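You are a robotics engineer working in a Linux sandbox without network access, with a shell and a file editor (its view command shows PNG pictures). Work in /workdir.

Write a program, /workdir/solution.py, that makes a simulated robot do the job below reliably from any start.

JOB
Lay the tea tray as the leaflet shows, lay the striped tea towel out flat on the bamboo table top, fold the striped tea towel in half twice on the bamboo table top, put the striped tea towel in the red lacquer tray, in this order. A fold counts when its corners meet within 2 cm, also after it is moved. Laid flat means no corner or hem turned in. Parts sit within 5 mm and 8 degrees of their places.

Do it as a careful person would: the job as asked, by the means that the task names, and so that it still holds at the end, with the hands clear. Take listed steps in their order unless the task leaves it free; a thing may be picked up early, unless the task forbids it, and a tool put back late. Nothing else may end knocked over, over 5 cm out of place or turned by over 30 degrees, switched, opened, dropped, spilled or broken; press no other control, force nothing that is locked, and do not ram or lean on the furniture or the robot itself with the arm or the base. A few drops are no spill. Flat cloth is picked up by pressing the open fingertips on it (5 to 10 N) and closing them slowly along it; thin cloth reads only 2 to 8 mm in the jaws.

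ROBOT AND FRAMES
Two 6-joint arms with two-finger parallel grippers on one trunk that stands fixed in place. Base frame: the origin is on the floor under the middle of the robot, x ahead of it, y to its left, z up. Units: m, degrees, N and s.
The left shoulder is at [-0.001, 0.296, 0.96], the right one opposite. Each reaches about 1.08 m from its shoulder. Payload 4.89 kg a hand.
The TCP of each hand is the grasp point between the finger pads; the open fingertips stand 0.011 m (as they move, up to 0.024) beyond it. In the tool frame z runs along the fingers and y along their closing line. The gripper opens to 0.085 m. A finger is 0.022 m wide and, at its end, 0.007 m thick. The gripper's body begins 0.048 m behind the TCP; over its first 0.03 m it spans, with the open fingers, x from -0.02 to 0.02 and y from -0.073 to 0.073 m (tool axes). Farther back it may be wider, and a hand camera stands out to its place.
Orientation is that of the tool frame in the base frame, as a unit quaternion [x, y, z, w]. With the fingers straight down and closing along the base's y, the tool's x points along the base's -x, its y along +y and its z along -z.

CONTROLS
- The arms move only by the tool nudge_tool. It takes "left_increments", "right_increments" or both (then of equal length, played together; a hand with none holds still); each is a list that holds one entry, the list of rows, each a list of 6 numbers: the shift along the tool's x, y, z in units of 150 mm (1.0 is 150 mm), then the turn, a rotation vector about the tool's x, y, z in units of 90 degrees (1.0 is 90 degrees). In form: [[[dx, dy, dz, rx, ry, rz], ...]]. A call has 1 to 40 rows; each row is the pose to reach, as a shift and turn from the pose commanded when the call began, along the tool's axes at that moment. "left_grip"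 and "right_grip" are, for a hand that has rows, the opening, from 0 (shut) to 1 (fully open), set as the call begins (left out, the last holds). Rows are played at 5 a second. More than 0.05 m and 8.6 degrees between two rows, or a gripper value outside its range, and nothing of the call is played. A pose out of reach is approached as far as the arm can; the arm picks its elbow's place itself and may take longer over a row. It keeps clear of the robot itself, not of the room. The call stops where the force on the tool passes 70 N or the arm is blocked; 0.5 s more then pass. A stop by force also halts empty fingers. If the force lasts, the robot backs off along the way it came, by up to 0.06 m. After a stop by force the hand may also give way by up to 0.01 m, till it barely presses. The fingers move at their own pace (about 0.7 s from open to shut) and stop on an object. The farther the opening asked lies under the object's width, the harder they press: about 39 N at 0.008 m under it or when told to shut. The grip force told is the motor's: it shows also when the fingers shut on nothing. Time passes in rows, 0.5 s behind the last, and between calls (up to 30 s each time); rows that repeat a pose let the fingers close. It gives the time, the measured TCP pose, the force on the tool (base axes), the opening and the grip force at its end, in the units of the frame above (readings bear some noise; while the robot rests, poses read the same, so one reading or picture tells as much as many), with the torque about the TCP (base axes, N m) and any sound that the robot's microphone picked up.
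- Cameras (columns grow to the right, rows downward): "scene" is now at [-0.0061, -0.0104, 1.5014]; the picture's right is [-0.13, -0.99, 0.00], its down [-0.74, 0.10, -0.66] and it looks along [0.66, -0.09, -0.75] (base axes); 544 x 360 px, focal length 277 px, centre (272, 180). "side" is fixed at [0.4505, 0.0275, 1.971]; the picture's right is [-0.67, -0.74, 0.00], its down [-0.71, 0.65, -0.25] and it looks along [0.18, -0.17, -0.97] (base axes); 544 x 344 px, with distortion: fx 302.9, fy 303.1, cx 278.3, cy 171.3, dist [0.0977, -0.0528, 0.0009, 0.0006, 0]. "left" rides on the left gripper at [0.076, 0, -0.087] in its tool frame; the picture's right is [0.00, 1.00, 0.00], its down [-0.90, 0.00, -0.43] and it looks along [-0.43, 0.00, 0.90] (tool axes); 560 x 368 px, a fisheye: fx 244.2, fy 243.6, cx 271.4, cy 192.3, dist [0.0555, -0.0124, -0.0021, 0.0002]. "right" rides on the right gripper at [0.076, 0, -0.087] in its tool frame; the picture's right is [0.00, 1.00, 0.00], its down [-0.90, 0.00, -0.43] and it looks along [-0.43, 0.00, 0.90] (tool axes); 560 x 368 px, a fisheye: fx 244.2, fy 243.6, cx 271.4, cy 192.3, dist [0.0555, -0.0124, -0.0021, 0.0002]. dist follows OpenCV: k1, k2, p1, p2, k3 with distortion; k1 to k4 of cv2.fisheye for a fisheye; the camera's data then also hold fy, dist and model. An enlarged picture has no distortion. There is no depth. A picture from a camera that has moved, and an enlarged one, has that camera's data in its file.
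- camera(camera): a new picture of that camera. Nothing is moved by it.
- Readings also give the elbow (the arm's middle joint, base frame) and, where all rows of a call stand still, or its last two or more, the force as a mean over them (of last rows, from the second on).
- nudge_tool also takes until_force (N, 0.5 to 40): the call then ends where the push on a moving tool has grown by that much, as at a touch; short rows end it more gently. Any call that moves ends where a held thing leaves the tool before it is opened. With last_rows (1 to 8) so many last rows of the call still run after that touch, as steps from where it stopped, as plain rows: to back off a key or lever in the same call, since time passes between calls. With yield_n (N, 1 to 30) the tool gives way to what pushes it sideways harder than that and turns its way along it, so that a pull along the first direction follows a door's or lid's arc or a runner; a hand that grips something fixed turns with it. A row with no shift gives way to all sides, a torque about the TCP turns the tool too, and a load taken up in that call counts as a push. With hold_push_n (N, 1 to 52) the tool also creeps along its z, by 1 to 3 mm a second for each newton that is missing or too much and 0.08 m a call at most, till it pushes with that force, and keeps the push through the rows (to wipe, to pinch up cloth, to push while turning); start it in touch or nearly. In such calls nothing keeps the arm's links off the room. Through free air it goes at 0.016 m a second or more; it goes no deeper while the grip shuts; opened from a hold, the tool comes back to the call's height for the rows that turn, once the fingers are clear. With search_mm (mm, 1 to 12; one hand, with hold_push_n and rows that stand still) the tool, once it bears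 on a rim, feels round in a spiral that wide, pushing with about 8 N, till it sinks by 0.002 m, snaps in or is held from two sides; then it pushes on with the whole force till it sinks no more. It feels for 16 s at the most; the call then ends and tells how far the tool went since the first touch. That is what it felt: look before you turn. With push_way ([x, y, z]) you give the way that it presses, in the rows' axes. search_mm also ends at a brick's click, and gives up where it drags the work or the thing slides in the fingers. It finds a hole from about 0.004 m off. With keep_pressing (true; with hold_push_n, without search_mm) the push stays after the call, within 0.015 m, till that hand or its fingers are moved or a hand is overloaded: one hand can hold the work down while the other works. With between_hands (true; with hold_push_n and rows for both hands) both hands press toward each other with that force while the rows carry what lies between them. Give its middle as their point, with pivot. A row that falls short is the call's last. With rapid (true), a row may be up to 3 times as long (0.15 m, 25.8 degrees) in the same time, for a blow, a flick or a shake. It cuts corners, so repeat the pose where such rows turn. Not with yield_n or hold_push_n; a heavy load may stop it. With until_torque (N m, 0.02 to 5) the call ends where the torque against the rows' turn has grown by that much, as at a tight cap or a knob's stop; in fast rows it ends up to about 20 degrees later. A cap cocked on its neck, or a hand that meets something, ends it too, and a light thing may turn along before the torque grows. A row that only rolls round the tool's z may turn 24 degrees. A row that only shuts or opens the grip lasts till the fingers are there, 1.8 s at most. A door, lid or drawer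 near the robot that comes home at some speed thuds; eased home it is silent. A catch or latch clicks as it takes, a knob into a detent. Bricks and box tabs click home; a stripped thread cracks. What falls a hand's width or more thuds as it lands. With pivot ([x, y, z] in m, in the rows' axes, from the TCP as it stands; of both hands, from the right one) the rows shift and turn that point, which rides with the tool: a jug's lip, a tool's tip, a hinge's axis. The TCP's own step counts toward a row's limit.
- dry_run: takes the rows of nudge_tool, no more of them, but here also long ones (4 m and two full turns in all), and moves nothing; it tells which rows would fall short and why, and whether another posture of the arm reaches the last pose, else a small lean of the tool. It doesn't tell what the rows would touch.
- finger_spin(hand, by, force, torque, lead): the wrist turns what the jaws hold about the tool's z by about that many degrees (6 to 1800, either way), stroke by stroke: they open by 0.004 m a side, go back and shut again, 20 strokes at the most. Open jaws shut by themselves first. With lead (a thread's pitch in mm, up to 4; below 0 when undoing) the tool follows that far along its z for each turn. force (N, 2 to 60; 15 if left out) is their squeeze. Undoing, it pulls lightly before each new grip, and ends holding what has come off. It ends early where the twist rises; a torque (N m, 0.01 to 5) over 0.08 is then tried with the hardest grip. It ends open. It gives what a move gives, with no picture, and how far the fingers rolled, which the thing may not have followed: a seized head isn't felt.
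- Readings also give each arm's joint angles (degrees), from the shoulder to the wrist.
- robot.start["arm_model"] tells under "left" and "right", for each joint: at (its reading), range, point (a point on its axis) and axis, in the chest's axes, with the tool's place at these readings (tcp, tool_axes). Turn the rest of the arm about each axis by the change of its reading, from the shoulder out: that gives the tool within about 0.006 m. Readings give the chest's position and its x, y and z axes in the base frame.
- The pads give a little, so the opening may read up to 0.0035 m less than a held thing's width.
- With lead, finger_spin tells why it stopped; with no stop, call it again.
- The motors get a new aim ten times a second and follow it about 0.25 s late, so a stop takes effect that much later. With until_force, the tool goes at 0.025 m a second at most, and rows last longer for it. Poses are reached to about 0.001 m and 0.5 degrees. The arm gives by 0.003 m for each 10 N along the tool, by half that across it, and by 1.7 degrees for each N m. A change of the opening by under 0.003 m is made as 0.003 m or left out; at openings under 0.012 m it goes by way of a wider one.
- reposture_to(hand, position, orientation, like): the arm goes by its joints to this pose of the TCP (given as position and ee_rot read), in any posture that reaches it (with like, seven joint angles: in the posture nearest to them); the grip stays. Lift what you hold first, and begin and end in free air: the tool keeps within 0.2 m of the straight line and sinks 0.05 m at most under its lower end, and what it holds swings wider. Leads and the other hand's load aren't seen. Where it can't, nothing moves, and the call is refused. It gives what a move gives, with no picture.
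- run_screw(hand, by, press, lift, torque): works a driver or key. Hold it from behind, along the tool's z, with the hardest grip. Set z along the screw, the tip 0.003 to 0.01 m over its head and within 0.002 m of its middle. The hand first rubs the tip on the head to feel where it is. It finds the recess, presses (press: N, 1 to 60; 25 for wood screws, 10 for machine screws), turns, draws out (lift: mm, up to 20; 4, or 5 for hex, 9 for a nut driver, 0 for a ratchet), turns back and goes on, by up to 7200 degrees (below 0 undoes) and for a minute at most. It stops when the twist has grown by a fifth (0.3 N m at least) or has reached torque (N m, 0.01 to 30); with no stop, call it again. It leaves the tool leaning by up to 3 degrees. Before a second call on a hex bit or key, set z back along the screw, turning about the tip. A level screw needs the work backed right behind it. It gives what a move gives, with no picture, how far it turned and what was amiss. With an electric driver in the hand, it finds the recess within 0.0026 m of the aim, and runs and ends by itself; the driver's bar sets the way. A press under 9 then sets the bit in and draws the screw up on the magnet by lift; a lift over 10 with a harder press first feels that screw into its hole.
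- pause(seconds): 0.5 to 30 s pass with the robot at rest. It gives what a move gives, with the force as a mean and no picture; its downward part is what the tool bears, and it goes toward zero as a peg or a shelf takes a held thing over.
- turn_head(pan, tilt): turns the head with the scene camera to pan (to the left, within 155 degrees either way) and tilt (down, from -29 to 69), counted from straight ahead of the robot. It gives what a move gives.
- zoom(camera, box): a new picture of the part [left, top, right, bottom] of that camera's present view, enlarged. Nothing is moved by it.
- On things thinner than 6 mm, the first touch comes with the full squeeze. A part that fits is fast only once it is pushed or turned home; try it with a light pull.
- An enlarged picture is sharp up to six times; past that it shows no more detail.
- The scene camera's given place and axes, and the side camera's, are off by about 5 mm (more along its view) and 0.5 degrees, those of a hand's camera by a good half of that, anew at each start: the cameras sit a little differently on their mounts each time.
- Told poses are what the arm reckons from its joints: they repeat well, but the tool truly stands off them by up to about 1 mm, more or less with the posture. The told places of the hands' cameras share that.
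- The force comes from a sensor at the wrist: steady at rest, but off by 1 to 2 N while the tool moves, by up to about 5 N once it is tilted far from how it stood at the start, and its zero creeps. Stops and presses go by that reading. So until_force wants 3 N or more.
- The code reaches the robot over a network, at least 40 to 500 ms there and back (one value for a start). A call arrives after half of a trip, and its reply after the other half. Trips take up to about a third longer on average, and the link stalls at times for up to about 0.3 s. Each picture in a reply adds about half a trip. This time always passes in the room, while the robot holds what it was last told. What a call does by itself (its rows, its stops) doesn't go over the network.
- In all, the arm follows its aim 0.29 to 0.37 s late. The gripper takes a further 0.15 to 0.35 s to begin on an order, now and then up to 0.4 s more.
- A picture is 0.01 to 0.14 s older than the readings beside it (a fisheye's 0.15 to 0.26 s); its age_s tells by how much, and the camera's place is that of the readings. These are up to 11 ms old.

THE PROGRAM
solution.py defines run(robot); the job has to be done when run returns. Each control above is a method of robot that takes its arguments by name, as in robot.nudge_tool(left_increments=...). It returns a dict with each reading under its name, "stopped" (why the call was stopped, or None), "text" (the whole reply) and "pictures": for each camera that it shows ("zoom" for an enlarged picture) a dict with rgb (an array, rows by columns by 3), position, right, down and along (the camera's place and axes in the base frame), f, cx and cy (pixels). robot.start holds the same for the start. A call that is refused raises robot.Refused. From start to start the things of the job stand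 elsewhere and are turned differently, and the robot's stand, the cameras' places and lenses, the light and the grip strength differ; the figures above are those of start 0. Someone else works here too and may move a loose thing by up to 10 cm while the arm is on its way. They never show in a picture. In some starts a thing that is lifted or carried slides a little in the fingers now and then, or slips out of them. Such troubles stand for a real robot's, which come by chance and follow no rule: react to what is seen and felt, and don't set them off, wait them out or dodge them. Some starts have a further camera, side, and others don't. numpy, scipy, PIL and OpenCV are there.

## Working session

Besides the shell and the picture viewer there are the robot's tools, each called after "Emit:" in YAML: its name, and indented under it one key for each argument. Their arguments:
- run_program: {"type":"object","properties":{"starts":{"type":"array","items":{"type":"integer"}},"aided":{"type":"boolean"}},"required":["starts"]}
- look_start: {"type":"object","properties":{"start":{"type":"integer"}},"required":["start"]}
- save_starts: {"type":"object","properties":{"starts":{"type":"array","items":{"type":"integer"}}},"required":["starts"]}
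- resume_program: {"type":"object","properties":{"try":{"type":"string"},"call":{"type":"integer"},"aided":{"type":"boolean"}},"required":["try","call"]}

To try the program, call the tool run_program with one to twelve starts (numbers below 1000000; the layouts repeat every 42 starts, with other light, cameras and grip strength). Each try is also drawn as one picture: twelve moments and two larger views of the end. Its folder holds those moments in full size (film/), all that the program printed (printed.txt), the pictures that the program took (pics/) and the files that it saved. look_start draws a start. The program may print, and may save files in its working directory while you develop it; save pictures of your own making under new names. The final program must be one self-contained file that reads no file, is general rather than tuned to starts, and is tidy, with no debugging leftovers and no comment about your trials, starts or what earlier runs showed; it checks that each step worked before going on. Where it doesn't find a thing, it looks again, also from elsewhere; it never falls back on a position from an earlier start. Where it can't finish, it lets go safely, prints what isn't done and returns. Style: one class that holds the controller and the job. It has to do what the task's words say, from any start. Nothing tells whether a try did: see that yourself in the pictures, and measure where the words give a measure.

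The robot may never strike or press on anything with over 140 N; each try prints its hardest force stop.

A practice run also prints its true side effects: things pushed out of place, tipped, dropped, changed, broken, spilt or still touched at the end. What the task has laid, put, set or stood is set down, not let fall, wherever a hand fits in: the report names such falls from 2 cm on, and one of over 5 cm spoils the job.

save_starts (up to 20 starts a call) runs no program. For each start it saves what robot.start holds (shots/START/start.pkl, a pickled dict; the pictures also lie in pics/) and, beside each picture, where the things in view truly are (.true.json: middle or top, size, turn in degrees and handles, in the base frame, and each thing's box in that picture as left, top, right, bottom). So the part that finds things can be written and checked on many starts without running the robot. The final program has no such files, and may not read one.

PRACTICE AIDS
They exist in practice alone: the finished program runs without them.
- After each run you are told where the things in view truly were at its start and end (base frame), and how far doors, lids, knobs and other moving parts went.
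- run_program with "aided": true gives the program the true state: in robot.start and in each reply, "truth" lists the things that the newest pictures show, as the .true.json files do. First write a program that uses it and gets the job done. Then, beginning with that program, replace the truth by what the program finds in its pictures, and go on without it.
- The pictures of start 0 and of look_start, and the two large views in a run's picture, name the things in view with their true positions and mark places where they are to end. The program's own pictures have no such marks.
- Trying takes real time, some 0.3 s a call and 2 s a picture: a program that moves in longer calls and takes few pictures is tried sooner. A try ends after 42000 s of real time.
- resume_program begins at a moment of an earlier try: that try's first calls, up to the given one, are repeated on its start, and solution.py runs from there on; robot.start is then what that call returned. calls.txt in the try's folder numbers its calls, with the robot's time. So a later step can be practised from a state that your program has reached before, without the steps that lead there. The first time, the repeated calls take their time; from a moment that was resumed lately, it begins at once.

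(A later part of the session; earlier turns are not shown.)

```bash
cd /workdir; cp -r src src_066; cat src/00_head.py src/30_clothvision.py
```

```text
"""Lay the tea tray, then spread the tea towel, fold it twice and put it in the red tray."""
import contextlib

import cv2
import numpy as np
from scipy import ndimage, optimize
from scipy.spatial.transform import Rotation

X, Y, Z = np.eye(3)
HANDS = ("left", "right")
OTHER = {"left": "right", "right": "left"}
SIDE = {"left": 1, "right": -1}
OPEN = 0.085
JOINT_MARGINS = np.array([(3, -3), (3, -3), (18, -5.5), (3, -3), (3, -3), (3, -3)])
TABLE = 0.74
LINK_RADII = np.array([0.07, 0.063, 0.055, 0.05])
WALL_MARGIN = 0.012
# The wrist has to stay ahead of this x or above this z, or it meets the trunk.
TRUNK = (0.25, 0.865)
SHOULDER_ROOM = 0.35
# A colour channel is overexposed above this value.
GLARE = 245

# The tea set. The tray's axes: x along its length toward the cups, y to the left of that.
TRAY_HALF, TRAY_TOP, RECESS_FLOOR = np.array([0.1125, 0.07]), 0.023, 0.018
RECESSES = np.array([(-0.0565, 0.0), (0.0495, -0.026), (0.018, 0.0335), (0.0805, 0.0335)])
RECESS_RADII = (0.0268, 0.0165, 0.0165, 0.0165)
# ring: radius and height of the edge that a part is measured by; grip: width and height of the place
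# where it is held; low: how far down on it the fingers come; play: the room it has in its seat.
PARTS = {
    "teapot": {"radius": 0.033, "height": 0.055, "ring": (0.0204, 0.055), "grip": (0.066, 0.030),
               "low": 0.013, "play": 0.004},
    "lid": {"radius": 0.0245, "height": 0.028, "ring": (0.0248, 0.007), "grip": (0.0146, 0.025),
            "low": 0.015, "play": 0.002},
    "cup": {"radius": 0.025, "height": 0.033, "ring": (0.0252, 0.033), "grip": (0.049, 0.032),
            "low": 0.013, "play": 0.003},
}
# Spout and handle as chains of balls: distance from the pot's axis, height, radius.
SPOUT = np.array([(32, 24, 6.5), (47, 30, 5.2), (56, 50, 3.5)]) / 1000
HANDLE = np.array([(-30, 41, 3.7), (-46, 44, 3.7), (-54, 39, 3.7), (-55, 28, 3.7),
                   (-50, 21, 3.7), (-33, 18, 3.7)]) / 1000
LID_SEAT = 0.048
# The leaflet's order: each part with its recess and its height over the table.
PLACES = (("teapot", 0, RECESS_FLOOR), ("lid", 0, RECESS_FLOOR + LID_SEAT),
          ("cup", 1, RECESS_FLOOR), ("cup", 2, RECESS_FLOOR), ("cup", 3, RECESS_FLOOR))
MAP_STEP = 0.0025
TRAVEL = TABLE + 0.15
GRIP_PLAY = 0.015
HOVER = 0.016
LEFT_REST = np.array([0.5, 0.25, 1.05, 0, 0, 0])

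# The towel: length and width, and the openings that pinch it up and that start a fold.
TOWEL = np.array([0.355, 0.298])
HALVED, QUARTERED = TOWEL / (2, 1), TOWEL / 2
PINCH, CREASE = 0.042, 0.035
# How far an end juts over the table's edge; heading and lean of the fingers that take it; their yaw once it is turned.
JUT, SCOOP, TURNED = 0.025, {"left": (-86, 40), "right": (87, 45)}, {"left": -5, "right": -163}
# The way of a finger under that end: how far inside the corner, how high over the table, how open the jaws are.
SCOOPING = ((-0.005, 0, 1), (-0.005, -0.033, 1), (0.023, -0.033, 1), (0.023, -0.006, 1),
            (0.021, -0.004, 0.7), (0.02, -0.002, 0.42), (0.019, 0.001, 0.2), (0.019, 0.005, 0))
# The way of an end that is turned over: its share of the towel's length, its height, its share of the roll,
# how far each hand gives way to the other and how much more it leans, since a taut or twisted hem throws a pleat.
PAGE = ((0.06, 0.045, 0.1, 0.002, 12), (0.3, 0.1, 0.4, 0.004, 25), (0.5, 0.115, 0.55, 0.005, 27),
        (0.7, 0.09, 0.7, 0.004, 25), (0.95, 0.025, 0.95, 0.003, 5), (1, 0, 1, 0.001, 0))
# Fingertips that turn the towel on the table have to turn this much farther than it.
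SLIP = 1.1
# The folded towel, drawn by a corner, swings about a point this far behind the fingers.
TRAILING = 0.125
# How far to the right each hand goes while it lays the towel down alone.
STREAK = {"left": 0.15, "right": 0.29}
VIEW_STEP = 0.0015
# After so many seconds the towel isn't begun anew.
PATIENCE = 3600
RED_TRAY, RED_FLOOR, RED_RIM = np.array([0.245, 0.215]), 0.004, 0.018
# The stages of the way along which cloth is laid out, and the fingers' lean at its end.
LAYING, BRUSH = np.array([0, 0.1, 0.25, 0.45, 0.65, 0.85, 1]), 35


def towel_view(pic, centre, half, front, back=np.inf, height=0.002):
    """The table from above: its points, and which of them are towel, teal cloth, paper, and in view.
    What is pale before the table's front or behind the leaflet's foot is no stripe."""
    points = grid(centre, half, VIEW_STEP, TABLE + height)
    tone, seen = sample(pic, points)
    made = materials(tone)
    teal = grown(grown(made["teal"] & seen & (tone[..., 0] < 0.75), -1), 1)
    green, blue = hues(tone)
    pale = (green > 0.08) & (blue > 0.19) & (blue + green > 0.29) & seen & (points[..., 0] > front)
    cloth = grown(grown(teal | pale & grown(teal, 11) & (points[..., 0] < back - 0.004), 2), -2)
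    cloth = grown(grown(ndimage.binary_fill_holes(cloth), -1), 1)
    paper = grown(largest(grown(pale & ~cloth, -4), points[..., 0] > back), 4)
    return {"points": points, "towel": largest(cloth, teal), "teal": teal, "paper": paper, "seen": seen}


def covered(view):
    """The area that the towel covers, as a share of its whole."""
    return view["towel"].sum() * VIEW_STEP ** 2 / TOWEL.prod()


def extent(view):
    """The towel's greatest length as it lies."""
    return np.ptp(view["points"][view["towel"]][:, :2] @ towards(np.arange(0, 180, 10)).T, axis=0).max()


def outline(view):
    """The towel's outline in even steps, anticlockwise, and where it is the towel's own edge."""
    contours, _ = cv2.findContours(view["towel"].astype(np.uint8), cv2.RETR_EXTERNAL, cv2.CHAIN_APPROX_NONE)
    if not contours or len(contours[0]) < 60:
        return np.zeros((0, 2)), np.zeros(0, bool)
    j, i = contours[0][:, 0].T
    line = ndimage.gaussian_filter1d(view["points"][i, j, :2], 1.0, axis=0, mode="wrap")
    own = ndimage.binary_erosion(view["seen"], iterations=3)[i, j]
    along = vec(0, np.cumsum(norm(np.diff(line, axis=0))))
    even = np.arange(0, along[-1], VIEW_STEP)
    return np.stack([np.interp(even, along, c) for c in line.T], 1), np.interp(even, along, own) > 0.5


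def stripe_edges(view, inside):
    """The stripes' edges within a mask, as complex numbers: the squares of the tone's slopes."""
    gx, gy = np.gradient(cv2.GaussianBlur(view["teal"].astype(np.float32), (0, 0), 1.5))
    return ((gx + 1j * gy) ** 2)[inside]


def stripe_heading(view, centre, radius):
    """Which way the stripes run about a point."""
    inside = grown(view["towel"], -3) & (norm(view["points"][..., :2] - centre[:2]) < radius)
    return np.angle(stripe_edges(view, inside).sum(), deg=True) / 2 + 90


def rucked(view):
    """Whether stripes bend or break off well inside the outline, as they do where the top layer is out of place."""
    edges = stripe_edges(view, grown(view["towel"], -8))
    askew = np.abs(np.angle(edges * edges.sum().conj(), deg=True)) > 50
    return np.sqrt(np.abs(edges[askew])).sum() * VIEW_STEP > 0.02


def find_tips(view):
    """The points of the outline as (tip, inward way, flaw); a true corner lying flat has a flaw under 1.
    The tip is where the hems meet, even if the cloth is curled there."""
    line, own = outline(view)
    before, after = (np.roll(line, k, axis=0) - line for k in (22, -22))
    angles = (heading(before.T) - heading(after.T)) % 360
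    tips, steps = [], np.arange(12, 32)
    for i in np.flatnonzero((angles < 135) & (angles == ndimage.minimum_filter1d(angles, 31, mode="wrap"))):
        arms = [(i + side * steps) % len(line) for side in (-1, 1)]
        if not own[i] or own[np.hstack(arms)].mean() < 0.7:
            continue
        fits = [np.polyfit(steps, line[arm], 1) for arm in arms]
        (a, p), (b, q) = [(unit(slope), start) for slope, start in fits]
        bent = max(norm(np.vander(steps, 2) @ fit - line[arm]).max() for fit, arm in zip(fits, arms))
        meeting = p + a * np.linalg.lstsq(np.c_[a, -b], q - p, rcond=None)[0][0]
        blunt, inward = norm(meeting - line).min(), unit(a + b)
        flaws = (abs((heading(a) - heading(b)) % 360 - 90) / 20, bent / 0.003, blunt / 0.015)
        tips.append((meeting if blunt < 0.014 else line[i], inward, norm(flaws)))
    return tips


def end_of(view, line, way):
    """The towel's outermost point in some way, and the way from there into the cloth."""
    tip = line[np.argmax(line @ way)]
    cloth = view["points"][view["towel"]][:, :2]
    return tip, unit(cloth[norm(cloth - tip) < 0.05].mean(0) - tip)


def plain_length(view, start, way):
    """How far a narrow band runs from a point before it meets a stripe or leaves the cloth."""
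    band = np.arange(0.01, 0.15, VIEW_STEP)[:, None, None] * towards(way) + np.outer((-0.004, 0.004), towards(way + 90))
    cells = np.moveaxis((start + band - view["points"][0, 0, :2]) / VIEW_STEP, -1, 0)
    return VIEW_STEP * np.cumprod(ndimage.map_coordinates(view["teal"], cells, order=0).all(1)).sum()


def short_edges(view):
    """The short edges that lie open behind a doubled towel, the clearest first; no stripe crosses them.
    For each: the hand for its corner, the corner, the ways along it and into the cloth, and its other end."""
    (line, _), edges = outline(view), []
    for tip, middle, flaw in find_tips(view):
        for hand in HANDS:
            along, inward = towards(heading(middle) + 45 * SIDE[hand] * np.array([1, -1]))
            plain = max(plain_length(view, tip + depth * inward, heading(along) + askew)
                        for depth in (0.02, 0.026) for askew in (-8, 0, 8))
            beside = (np.abs((line - tip) @ inward) < 0.07) & (norm(line - tip) < TOWEL[1] + 0.02)
            end = end_of(view, line[beside], along - 0.3 * inward)
            lacking = abs(norm(end[0] - tip) - TOWEL[1])
            crossing = wrap(stripe_heading(view, tip + 0.08 * along + 0.02 * inward, 0.04) - heading(along), 180)
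            if flaw < 2 and tip[0] > line[:, 0].mean() and (plain > 0.07 or abs(crossing) < 25) and lacking < 0.08:
                edges.append((flaw + 20 * lacking - 10 * plain, hand, tip, along, inward, end))
    return [edge[1:] for edge in sorted(edges, key=lambda edge: edge[0])]


def lies_open(view):
    """Whether most of the towel is spread, with its stripes running across the table's depth."""
    middle = view["points"][view["towel"]].mean(0)
    return covered(view) > 0.65 and abs(wrap(stripe_heading(view, middle, 0.12) - 90, 180)) < 30


def edge_ends(view, way):
    """For each hand, its corner of the edge that faces that way: (tip, way along the hem, way inward)."""
    (line, _), tips, ends = outline(view), find_tips(view), {}
    turn = wrap(stripe_heading(view, line.mean(0), 0.12) - 90, 180)
    for hand in HANDS:
        outward = towards(heading(way + SIDE[hand] * Y) + turn)
        end = line[np.argmax(line @ outward)]
        near = [t for t in tips if norm(t[0] - end) < 0.025 and t[1] @ outward < -0.9]
        tip, inward, _ = min(near + [(end, -outward, 3.0)], key=lambda t: t[2])
        ends[hand] = (tip, *towards(heading(inward) + 45 * SIDE[hand] * way[0] * np.array([1, -1])))
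    return ends


def fit_sheet(view):
    """The four corners of the towel as it lies (near right, far right, far left, near left), and the
    largest distance between its outline and the straight sides, away from the corners."""
    line, own = outline(view)
    if len(line) == 0 or own.mean() < 0.9:
        return None
    box = cv2.boxPoints(cv2.minAreaRect(line.astype(np.float32))).astype(float)
    corners = box[np.argsort(heading((box - box.mean(0)).T))]
    for _ in range(2):
        sides = []
        nearest = side_distances(line, corners).argmin(0)
        for k in range(4):
            if np.sum(nearest == k) < 10:
                return None
            sides.append(cv2.fitLine(1000 * line[nearest == k], cv2.DIST_HUBER, 0, 0.01, 0.001).reshape(2, 2))
        corners = np.array([p + a * np.linalg.lstsq(np.c_[a, -b], q - p, rcond=None)[0][0]
                            for (a, p), (b, q) in zip(np.roll(sides, 1, axis=0), sides)]) / 1000
    plain = line[norm(line - corners[:, None]).min(0) > 0.04]
    return corners, np.percentile(vec(0, side_distances(plain, corners).min(0)), 99)


def lies_as(view, size, slack=0.016, blunt=0.013, over=(0.012, 0.012)):
    """The towel's corners if it covers a neat rectangle of that size (along x, along y), else None."""
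    sheet, uneven = fit_sheet(view) or (None, np.inf)
    if uneven > slack or (corner_gaps(view, sheet) > blunt).any() or rucked(view):
        return None
    excess = norm(np.roll(sheet, -1, axis=0) - sheet) - np.tile(size, 2)
    return sheet if -slack < excess.min() and (excess < np.tile(over, 2)).all() else None


def corner_gaps(view, sheet):
    """How far the cloth stays from each corner; a curled one leaves a gap."""
    return norm(outline(view)[0] - sheet[:, None]).min(1)


def side_distances(points, corners):
    sides = (np.roll(corners, -1, axis=0) - corners)[:, None]
    offsets = points - corners[:, None]
    share = np.clip((offsets * sides).sum(-1) / (sides ** 2).sum(-1), 0, 1)
    return norm(offsets - share[..., None] * sides)


def find_red_tray(pic, centre):
    """The red tray's middle and the heading of its length, or None."""
    points = grid(centre, 0.35, VIEW_STEP, TABLE + RED_RIM)
    tone, seen = sample(pic, points)
    red = largest(grown(grown(grown(materials(tone)["red"] & seen, 3), -6), 3))
    if red.sum() < 0.25 * RED_TRAY.prod() / VIEW_STEP ** 2:
        return None
    middle, size, angle = cv2.minAreaRect(points[red][:, :2].astype(np.float32))
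    if np.abs(np.sort(size)[::-1] - RED_TRAY).max() > 0.015:
        return None
    return np.array(middle), wrap(angle + 90 * (size[0] < size[1]), 180)


def depth_in(red_tray, points):
    """How far inside the red tray's outline points lie."""
    middle, turn = red_tray
    return (RED_TRAY / 2 - np.abs((points[..., :2] - middle) @ rot(Z, turn)[:2, :2])).min(-1)
```

```bash
cd /workdir; cat src/40_ctrl.py; cat dev/e28.py; cat dev/mk.sh; cat dev/hooks.py | head -150
```

```text
class TeaJob:
    """The controller and the job. A step that can't be done raises RuntimeError."""

    def __init__(self, robot):
        self.robot = robot
        self.first = self.now = robot.start
        chest = np.array(robot.start["chest position"])
        self.arm = {h: arm_chain(robot.start["arm_model"][h], chest) for h in HANDS}
        self.mount = {h: np.zeros(6) for h in HANDS}
        self.wall = None
        self.front = None
        self.back = None
        self.tray = None
        self.seated = {}
        self.red_tray = None
        self.lane = None

    # ---------------------------------------------------------------- moving

    def call(self, name, **arguments):
        reply = getattr(self.robot, name)(**arguments)
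        if "left_position" in reply:
            self.now = reply
        return reply

    def frame(self, hand):
        return np.array(self.now[hand + "_position"]), Rotation.from_quat(self.now[hand + "_ee_rot"]).as_matrix()

    def at(self, hand):
        return pose_of(*self.frame(hand))

    def tip(self, hand):
        tcp, R = self.frame(hand)
        return tcp + fingertip(self.opening(hand)) * R[:, 2]

    def opening(self, hand):
        return self.now[hand + "_gripper_width"]

    def joints(self, hand):
        return np.array(self.now[hand + "_joint angles"])[self.arm[hand]["keep"]]

    def posture(self, hand, p):
        """The joint angles at a pose; None if it is out of reach."""
        arm = self.arm[hand]
        seed = arm["at"].copy()
        seed[-1] += np.sign(arm["axis"][-1][2]) * (p[3] - pose_of(arm["tcp"], arm["axes"])[3])
        return inverse(arm, p, seed)

    def gap_between(self, poses):
        """How far the two arms stay from each other at their poses."""
        a, b = (np.vstack([arm_balls(self.arm[h], self.posture(h, p)),
                           np.pad(p[:3] + hand_hull(PINCH) @ axes(p).T, ((0, 0), (0, 1)))]) for h, p in poses.items())
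        return (norm(a[:, None, :3] - b[:, :3]) - a[:, 3:] - b[:, 3]).min()

    def wall_room(self, hand, p, opening=OPEN):
        """How far arm and hand stay from the wall at a pose; None if it is out of reach."""
        arm, joints = self.arm[hand], self.posture(hand, p)
        if joints is None:
            return None
        if self.wall is None:
            return np.inf
        points = forward(arm, joints)[2]
        if (points[4, ::2] < TRUNK).all() or norm(points[4] - self.arm[OTHER[hand]]["point"][0]) < SHOULDER_ROOM:
            return None
        return min((points[2:, 1] - LINK_RADII).min(), (p[:3] + hand_hull(opening) @ axes(p).T)[:, 1].min()) - self.wall

    def possible(self, hand, p, opening=OPEN, margin=WALL_MARGIN):
        room = self.wall_room(hand, p, opening)
        return room is not None and room >= margin

    def leaned(self, hand, spot, yaw=0.0, lean=(0.0, 0.0), opening=OPEN):
        """A pose with the fingertips at a spot, leaning as little more as reach and wall require."""
        outward = unit(spot[:2] - self.arm[hand]["point"][0][:2])
        more = [d * way for d in range(5, 61, 5) for way in (outward, -Y[:2], unit(outward - Y[:2]), -outward)]
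        for extra in [np.zeros(2)] + more:
            p = tip_pose(spot, yaw, lean + extra, opening)
            if self.possible(hand, p, opening):
                return p
        raise RuntimeError(f"the {hand} hand can't reach {np.round(spot, 2)}")

    def move(self, paths, speed=0.22, turn=38.0, grip=None, hold=0, **options):
        """Leads one or both hands through lists of poses; tells why they were stopped, or None."""
        knots = {h: np.vstack([self.at(h), path]) for h, path in paths.items()}
        seconds = 1e-3
        for k in knots.values():
            d = np.diff(k, axis=0)
            swing = np.hypot(d[:, 3], norm(d[:, 4:])) + 0.3 * np.minimum(np.abs(d[:, 3]), norm(d[:, 4:]))
            seconds = np.maximum(seconds, np.maximum(norm(d[:, :3]) / speed, swing / turn))
        times = vec(0, np.cumsum(seconds))
        count = int(np.ceil(times[-1] * 5))
        steps = np.ones(1) if times[-1] < 0.1 else vec(0.5, np.ones(count - 1), 0.5)
        moments = np.cumsum(vec(steps, np.zeros(hold))) / steps.sum() * times[-1]
        rows = {h: np.stack([np.interp(moments, times, c) for c in k.T], 1) for h, k in knots.items()}
        return self.play(rows, grip, **options)

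    def play(self, rows, grip=None, **options):
        for hand, poses in rows.items():
            limit = min(0.002, (self.wall_room(hand, self.at(hand), self.opening(hand)) or 0) - 0.002)
            rooms = [self.wall_room(hand, p, self.opening(hand)) for p in poses[::-3]]
            if any(room is not None and room < limit for room in rooms):
                raise RuntimeError(f"the {hand} arm's way leads into the wall")
        count = len(next(iter(rows.values())))
        for part in np.array_split(np.arange(count), int(np.ceil(count / 40))):
            arguments = dict(options)
            for hand, poses in rows.items():
                tcp, R = self.frame(hand)
                arguments[hand + "_increments"] = [[
                    vec((p[:3] - tcp) @ R / 0.15, rotvec(R.T @ axes(p)) / (np.pi / 2)).tolist() for p in poses[part]]]
                if grip is not None:
                    arguments[hand + "_grip"] = float(np.clip(grip / OPEN, 0, 1))
            stopped = self.call("nudge_tool", **arguments)["stopped"]
            if stopped:
                return stopped
            if not options and any(norm((self.at(h) - poses[part[-1]])[:3]) > 0.025 for h, poses in rows.items()):
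                return "out of reach"
        return None

    def go(self, hand, *path, **how):
        return self.move({hand: path}, **how)

    def shifted(self, hand, by):
        return self.at(hand) + vec(by, 0, 0, 0)

    def set_grip(self, hands, opening, **how):
        return self.move({h: [self.at(h)] for h in hands}, grip=opening, **how)

    # ---------------------------------------------------------------- looking

    def look(self, hand, at=None, radius=None):
        """A picture from a hand's camera; with a point and a radius, an enlarged one of that spot."""
        tcp, R = self.frame(hand)
        if at is None:
            pic = self.call("camera", camera=hand)["pictures"][hand]
        else:
            pic = self.call("zoom", camera=hand, box=self.zoom_box(hand, at, radius))["pictures"]["zoom"]
        pic = remounted(pic, self.mount[hand])
        ahead = [b for b in self.arm_blocks(OTHER[hand]) if ((b - pic["position"]) @ pic["along"]).min() > 0.02]
        pic["mask"] = unhidden(pic, [*(tcp + finger_blocks(self.opening(hand)) @ R.T), *ahead])
        pic["tone"] = toned(pic["rgb"], pic["mask"])
        return pic

    def arm_blocks(self, hand):
        tcp, R = self.frame(hand)
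        hull = hand_hull(self.opening(hand))
        ball = [vec(np.cos(up) * towards(a), np.sin(up)) for a in range(0, 360, 45) for up in (-1, 0, 1)]
        return [*(tcp + finger_blocks(self.opening(hand)) @ R.T), tcp + hull[hull[:, 2] < -0.069] @ R.T,
                *(b[:3] + 1.1 * b[3] * np.array(ball) for b in arm_balls(self.arm[hand], self.joints(hand)))]

    def zoom_box(self, hand, at, radius):
        first, (tcp, R) = self.first, self.frame(hand)
        wide = first["pictures"][hand]
        spot = first[hand + "_position"] + Rotation.from_quat(first[hand + "_ee_rot"]).apply((at - tcp) @ R)
        size = np.array(wide["rgb"].shape[1::-1])
        half = np.clip(wide["f"] * np.arctan(radius / norm(spot - wide["position"])), 35, size[1] / 2)
        middle = np.clip(project(wide, spot), half, size - half)
        return [int(v) for v in vec(middle - half, middle + half)]
LIMIT=2400
def closeup(s,spot):
    old,s.tag=s.tag,'close'
    s.rest('right')
    s.travel({'left':s.leaned('left',vec(spot[0]+.056,spot[1],TABLE+.1))},TABLE+.09,grip=OPEN)
    s.look('left',vec(spot,TABLE+.008),.045); s.tag=old; s.cloth('close')
def second_fold(s,sheet):
    r=TeaJob.second_fold(s,sheet); closeup(s,r[2]-(.012,.012)); return r
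Dev.second_fold=second_fold
def press(s,poses,force,**k):
    TeaJob.press(s,poses,force,**k); s.log('   push',force,[s.now[h+'_force'][2] for h in poses])
Dev.press=press
def run(robot):
    global S
    s=S=Dev(robot)
    try:
        s.work(); s.log('END')
        m,t=s.red_tray; closeup(s,m+rot(Z,t)[:2,:2]@(.06,.075))
    except Exception: print(traceback.format_exc())
cd /workdir; cat src/[0-8]*.py dev/debug.py dev/hooks.py $1 > solution.py; python3 -c "import ast;ast.parse(open('solution.py').read())"
V={}; LIMIT=4800
trace('lower_part','take_part','set_part_down','locate','inspect_tray','hang_taut','take_ends','lay_doubled','take_short_edge','take_edge','draw_over_edge','lay_flat','stroke_out','take_outermost','put_leaflet_back','put_towel_down','put_in_tray','settle_in_tray','find_red_tray','lay_tea_tray')
_brief=brief
def brief(v): return 'view' if isinstance(v,dict) and 'towel' in v else _brief(v)
def carry(s,*a,**k):
    try: TeaJob.carry(s,*a,**k)
    finally: s.snap('carry')
def pinch(s,p,*a,**k):
    n=s.n
    try: TeaJob.pinch(s,p,*a,**k)
    finally: s.log('pinch',brief(p),'retry' if s.n-n>5+5*k.get('layered',0) else '',[s.opening(h) for h in p])
    if 'layered' in k or 'force' in k: peek(s,'pinched',list(p),.06)
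def slip_off(s,hands,by):
    peek(s,'laid',hands,.09); TeaJob.slip_off(s,hands,by)
def survey(s,*a):
    old,s.tag=s.tag,'survey'; v=TeaJob.survey(s,*a); s.tag=old; return v
Dev.carry=carry; Dev.pinch=pinch; Dev.survey=survey; Dev.slip_off=slip_off; _lies=lies_as
def lies_as(view,size,*tol,**k):
    r=fit_sheet(view); ok=_lies(view,size,*tol,**k); S.cloth('check%d'%round(np.log2(TOWEL.prod()/size.prod())))
    S.log('SHEET',ok is not None,r and (np.round(1000*norm(r[0]-np.roll(r[0],-1,0))).tolist(),brief(r[1]),np.round(1000*norm(outline(view)[0]-r[0][:,None]).min(1)).tolist()),'area %.3f'%(view['towel'].sum()*VIEW_STEP**2/size.prod())); checkpoint(S)
    if time.time()-S.t0>LIMIT and size.prod()>.1: raise KeyError('time')
    return ok
def peek(s,tag,hands=('right',),r=.07):
    old,s.tag=s.tag,tag
    for h in hands: s.look(h,s.tip(h),r)
    s.tag=old; s.cloth(tag); s.log('   tips',[np.round(1000*(s.tip(h)-(s.front,s.wall,TABLE))).tolist() for h in HANDS],[s.now[h+'_force'] for h in HANDS])
def meet(s,tag):
    c=np.array(s.truth['striped tea towel'][0]['own_corners']); d=norm(c[:,None]-c)[np.triu_indices(4,1)]
    s.log('MEET',tag,np.round(1000*d).astype(int).tolist())
def scoop(s,c,w):
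    try: return TeaJob.scoop(s,c,w)
    finally: peek(s,'faces',list(c),.06)
Dev.scoop=scoop
```

```bash
cd /workdir; cat dev/t75.py; python3 dev/t75.py 2>&1 | tail -45
```

```text
# final stacks by layer (FL bottom, NL, NR, FR top), with the state of the accepted flat
import re,sys,glob,ast,numpy as np
r=lambda v:str(np.round(v).astype(int).tolist()).replace(', ',' ')
for pat in sys.argv[1:]:
  for d in sorted(glob.glob(f'/workdir/runs/{pat}_start*')):
    seq=[]
    for l in open(d+'/log.txt'):
        m=re.match(r'\[(\d+)\|\d+s\|(\d+)\] (.*)',l)
        if not m: continue
        x=m[3]
        if x.startswith('TOWEL check'): k=int(x[11]); C=np.array(ast.literal_eval(re.search(r'\[\[.*\]\]',x)[0]),float)
        if x.startswith('SHEET'):
            g=re.search(r'\[([\d., ]*)\]\) area',x); seq.append((int(m[1]),k,C,'True' in x[:12],g and g[1].replace('.0','').replace(',','')))
        if x.startswith('settle_in_tray') or 'untidily' in l or (x.startswith('SHEET') and k==2 and C[:,1].min()>700 and 'False' in x):
            i=max(j for j,s in enumerate(seq) if s[1]==0); F=seq[i][2]; c=F[:,:2]-F[:,:2].mean(0)
            o=[np.argmax(c@w) for w in ((1,1),(-1,1),(-1,-1),(1,-1))]; gaps=seq[i][4].split(); gaps=[gaps[j] for j in (2,3,0,1)]
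            H=seq[i+1][2][o]; Q=[s for s in seq[i:] if s[1]==2][0][2][o]; E=seq[-1][2][o]
            sp=lambda A:np.linalg.norm(A[:,None]-A,axis=-1).max()
            rel=lambda A:r(A-np.r_[A[:,:2].mean(0),A[:,2].min()])
            print(d.split('/')[-1].replace('start',''),'own',o[0],'z',r(F[o,2]),'gap',' '.join(gaps),'| h',r(H[1]-H[0]),r(H[2]-H[3]),'| q%.0f'%sp(Q),rel(Q),'| E%.0f'%sp(E),rel(E),'' if seq[-1][3] else 'REJ')
```

```bash
cd /workdir; cat dev/t72.py; cat dev/t77.py; cat dev/debug.py
```

```text
# fold-2 error budget
exec(open('/workdir/dev/util.py').read())
import re
def tip(n,h): return np.array(n[h+'_position'])+fingertip(n[h+'_gripper_width'])*Rotation.from_quat(n[h+'_ee_rot']).as_matrix()[:,2]
rows=[]
for pat in sys.argv[1:]:
  for d in sorted(glob.glob(f'/workdir/runs/{pat}_start*')):
    fs=sorted(glob.glob(d+'/look*.pkl')); P=[pickle.load(open(f,'rb')) for f in fs]
    st=sorted(glob.glob(d+'/state*.pkl'))
    if not st: continue
    s=pickle.load(open(st[0],'rb')); O=vec(s['front'],s['wall'],TABLE)
    for i in range(len(P)-3):
        if [p['tag'] for p in P[i:i+4]]==['faces','faces','snap','survey']:
            a,b=P[i+1]['now'],P[i+2]['now']; C=[1000*(np.array(p['truth']['striped tea towel'][0]['own_corners'])-O) for p in (P[i-1],P[i+1],P[i+2],P[i+3])]
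            top=np.argsort(C[0][:,0])[:2]; bot=np.argsort(C[0][:,0])[2:]; r=lambda v:str(np.round(v).astype(int).tolist()).replace(', ',' ')
            T={k+h[0]:1000*(tip(q,h)-O) for k,q in (('a',a),('b',b)) for h in HANDS}
            bx=C[0][bot,0].max(); m=T['al'][0]-(bx-298)
            pred=T['bl'][0]+m-bx
            print(d.split('/')[-1].replace('start',''),fs[i+3][-7:-4],'bx',r(bx),'tips',r(T['al']),r(T['ar']),'->',r(T['bl']),r(T['br']),'m',r(m),'pred',r(pred),'| top0',r(C[0][top]-T['al']),'top1',r(C[1][top]-T['al']),'top2',r(C[2][top]-T['bl']),'bmove',r([(C[k][bot]-C[0][bot]).mean(0)[:2] for k in (1,2,3)]),'end',r(C[3][top,:2].mean(0)-C[3][bot,:2].mean(0)))
# shear (own diagonal 0-2 minus 1-3) through a run
exec(open('/workdir/dev/util.py').read())
import re,ast
for pat in sys.argv[1:]:
  for d in sorted(glob.glob(f'/workdir/runs/{pat}_start*')):
    st=sorted(glob.glob(d+'/state*.pkl'))
    if not st: continue
    s=pickle.load(open(st[0],'rb')); out=[]; hang=None
    for l in open(d+'/log.txt'):
        m=re.match(r'\[(\d+)\|\d+s\|(\d+)\] (.*)',l)
        if not m: continue
        n,x=int(m[1]),m[3]
        if x.startswith('TOWEL'): C=np.array(ast.literal_eval(re.search(r'\[\[.*\]\]',x)[0]),float)
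        if x.startswith('hang_taut'):
            top=sorted(np.argsort(-C[:,2])[:2]); hang='%d%d:%.0f/%.0f'%(*top,1000*float(x.split('->')[1]),norm(C[top[0]]-C[top[1]]))
        for a,b in (('lay_doubled','D'),('draw_over_edge','O'),('lay_flat','F')):
            if x.startswith(a): out.append(b+(hang if b=='D' else ''))
        if x.startswith('put_towel_down'): out.append('p')
        if x.startswith('stroke_out'): out.append('s')
        if x.startswith('TOWEL check0') and float(x.split(']] ')[1].split()[0])>.965:
            p=lookpic(d+f'/look{n:03d}.pkl'); f=fit_sheet(towel_view(p,vec(s['front']+.2,s['lane']+.03),.31,s['front'],s['back']))
            if f is None: continue
            sh=f[0]; T=np.array(p['truth']['striped tea towel'][0]['own_corners']); k=norm(sh-T[0,:2]).argmin()
            out.append('<%+.0f>'%(1000*(norm(sh[k]-sh[k-2])-norm(sh[k-1]-sh[k-3]))))
    print(d.split('/')[-1].replace('start',''),*out)


import time, pickle, traceback
np.set_printoptions(precision=4, suppress=True, linewidth=200)
class Dev(TeaJob):
    def __init__(s, robot):
        s.t0 = time.time(); s.n = 0; s.truth = {}; s.tag = ''
        s.note(robot.start)
        super().__init__(robot)
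    def note(s, r):
        names = {t['name'] for t in r.get('truth', [])}
        for n in names: s.truth[n] = [t for t in r['truth'] if t['name'] == n]
    def call(s, name, **kw):
        r = super().call(name, **kw); s.n += 1; s.note(r)
        if r.get('stopped') and 'as much as was asked' not in r['stopped']: s.log('STOP', r['stopped'])
        for k in r:
            if 'sound' in k or 'heard' in k or 'short' in k: s.log(k, r[k])
        return r
    def log(s, *a): print(f"[{s.n}|{s.now['time_s']:.0f}s|{time.time()-s.t0:.0f}]", *a)
    def look(s, hand, *a, **k): return s.keep(super().look(hand, *a, **k), hand)
    def look_ahead(self, at, radius):
        """An enlarged picture of a spot from the head's camera."""
        wide = self.first["pictures"]["scene"]
        size = np.array(wide["rgb"].shape[1::-1])
        half = wide["f"] * radius / norm(at - wide["position"])
        middle = np.clip(project(wide, at), half, size - half)
        pic = self.call("zoom", camera="scene", box=[int(v) for v in vec(middle - half, middle + half)])["pictures"]["zoom"]
        ahead = [b for h in HANDS for b in self.arm_blocks(h) if ((b - pic["position"]) @ pic["along"]).min() > 0.02]
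        pic["mask"] = unhidden(pic, ahead)
        pic["tone"] = (pic["rgb"].astype(np.float32) + 1) / wood_colour(pic["rgb"], pic["mask"])
        return self.keep(pic,'scene')

    def gap(s):
        B=[np.vstack([arm_balls(s.arm[h],s.joints(h)),np.c_[s.frame(h)[0]+hand_hull(s.opening(h))@s.frame(h)[1].T,np.zeros(len(hand_hull(0)))]]) for h in HANDS]
        return (norm(B[0][:,None,:3]-B[1][None,:,:3])-B[0][:,3:]-B[1][:,3]).min()
    def play(s, rows, grip=None, **o):
        r=super().play(rows,grip,**o)
        for h,p in rows.items():
            e=norm(s.at(h)[:3]-p[-1][:3])
            if e>.008 and not o: s.log('SHORT',h,brief(p[-1]),brief(s.at(h)),[(k,v) for k,v in s.now.items() if 'reach' in k],s.joints(h).round())
        if s.gap()<.015: s.log('GAP',s.gap())
        return r
    def cloth(s,tag):
        t=s.truth.get('striped tea towel')
        if t: s.log('TOWEL',tag,np.round((np.array(t[0]['own_corners'])-(s.front,s.wall,TABLE))*1000).astype(int).tolist(),t[0]['lies_open'],t[0]['top_z'],[s.opening(h) for h in HANDS])
    def snap(s,tag,z=.82):
        old,s.tag=s.tag,'snap'; s.look_ahead(vec(s.front+.17,s.wall+.5,z),.36); s.tag=old; s.cloth(tag)
    def keep(s, pic, hand):
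        d = {k: v for k, v in pic.items() if k not in ('tone','rgb','mask')}
        d.update(png=cv2.imencode('.png',np.dstack([pic['rgb'],pic['mask']]))[1], truth=dict(s.truth), hand=hand, tag=s.tag, now={k:v for k,v in s.now.items() if k not in('pictures','truth')})
        pickle.dump(d, open(f'look{s.n:03d}.pkl', 'wb'))
        return pic

def brief(v):
    if isinstance(v, dict): return 'pic' if 'rgb' in v else {k: brief(x) for k, x in v.items()}
    if isinstance(v, np.ndarray): return v.round(4).tolist() if v.size <= 12 else f'arr{v.shape}'
    if isinstance(v, (list, tuple)): return [brief(x) for x in v[:8]]
    if isinstance(v, (float, np.floating)): return round(float(v), 4)
    if isinstance(v, np.bool_): return bool(v)
    return v
def trace(*names):
    for name in names:
        def wrapit(name=name):
            f = getattr(TeaJob, name)
            def g(s, *a, **k):
                old, s.tag = s.tag, name
                r = f(s, *a, **k); s.tag = old
                s.log(name, brief(a), '->', brief(r)); return r
            setattr(Dev, name, g)
        wrapit()
def tracef(*names):
    for name in names:
        def wrapit(name=name):
            f = globals()[name]
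            def g(*a, **k):
                r = f(*a, **k); print('   ', name, brief(a), '->', brief(r)); return r
            globals()[name] = g
        wrapit()
_logfile = open('log.txt', 'w')
_print = print
def print(*a, **k): _print(*a, **k, file=_logfile, flush=True)

import base64, zlib, types
def checkpoint(s, name=''):
    d = {k: v for k, v in s.__dict__.items() if k not in ('robot', 'first', 'now', 't0')}
    pickle.dump(d, open(f'state{s.n:03d}.pkl', 'wb')); s.log('CHECKPOINT', s.n, name)
def resumed(robot):
    first, state = pickle.loads(zlib.decompress(base64.b64decode(BLOB)))
    s = Dev(types.SimpleNamespace(start=first)); s.robot = robot; s.__dict__.update(state)
    s.call('pause', seconds=0.5)
    return s
```

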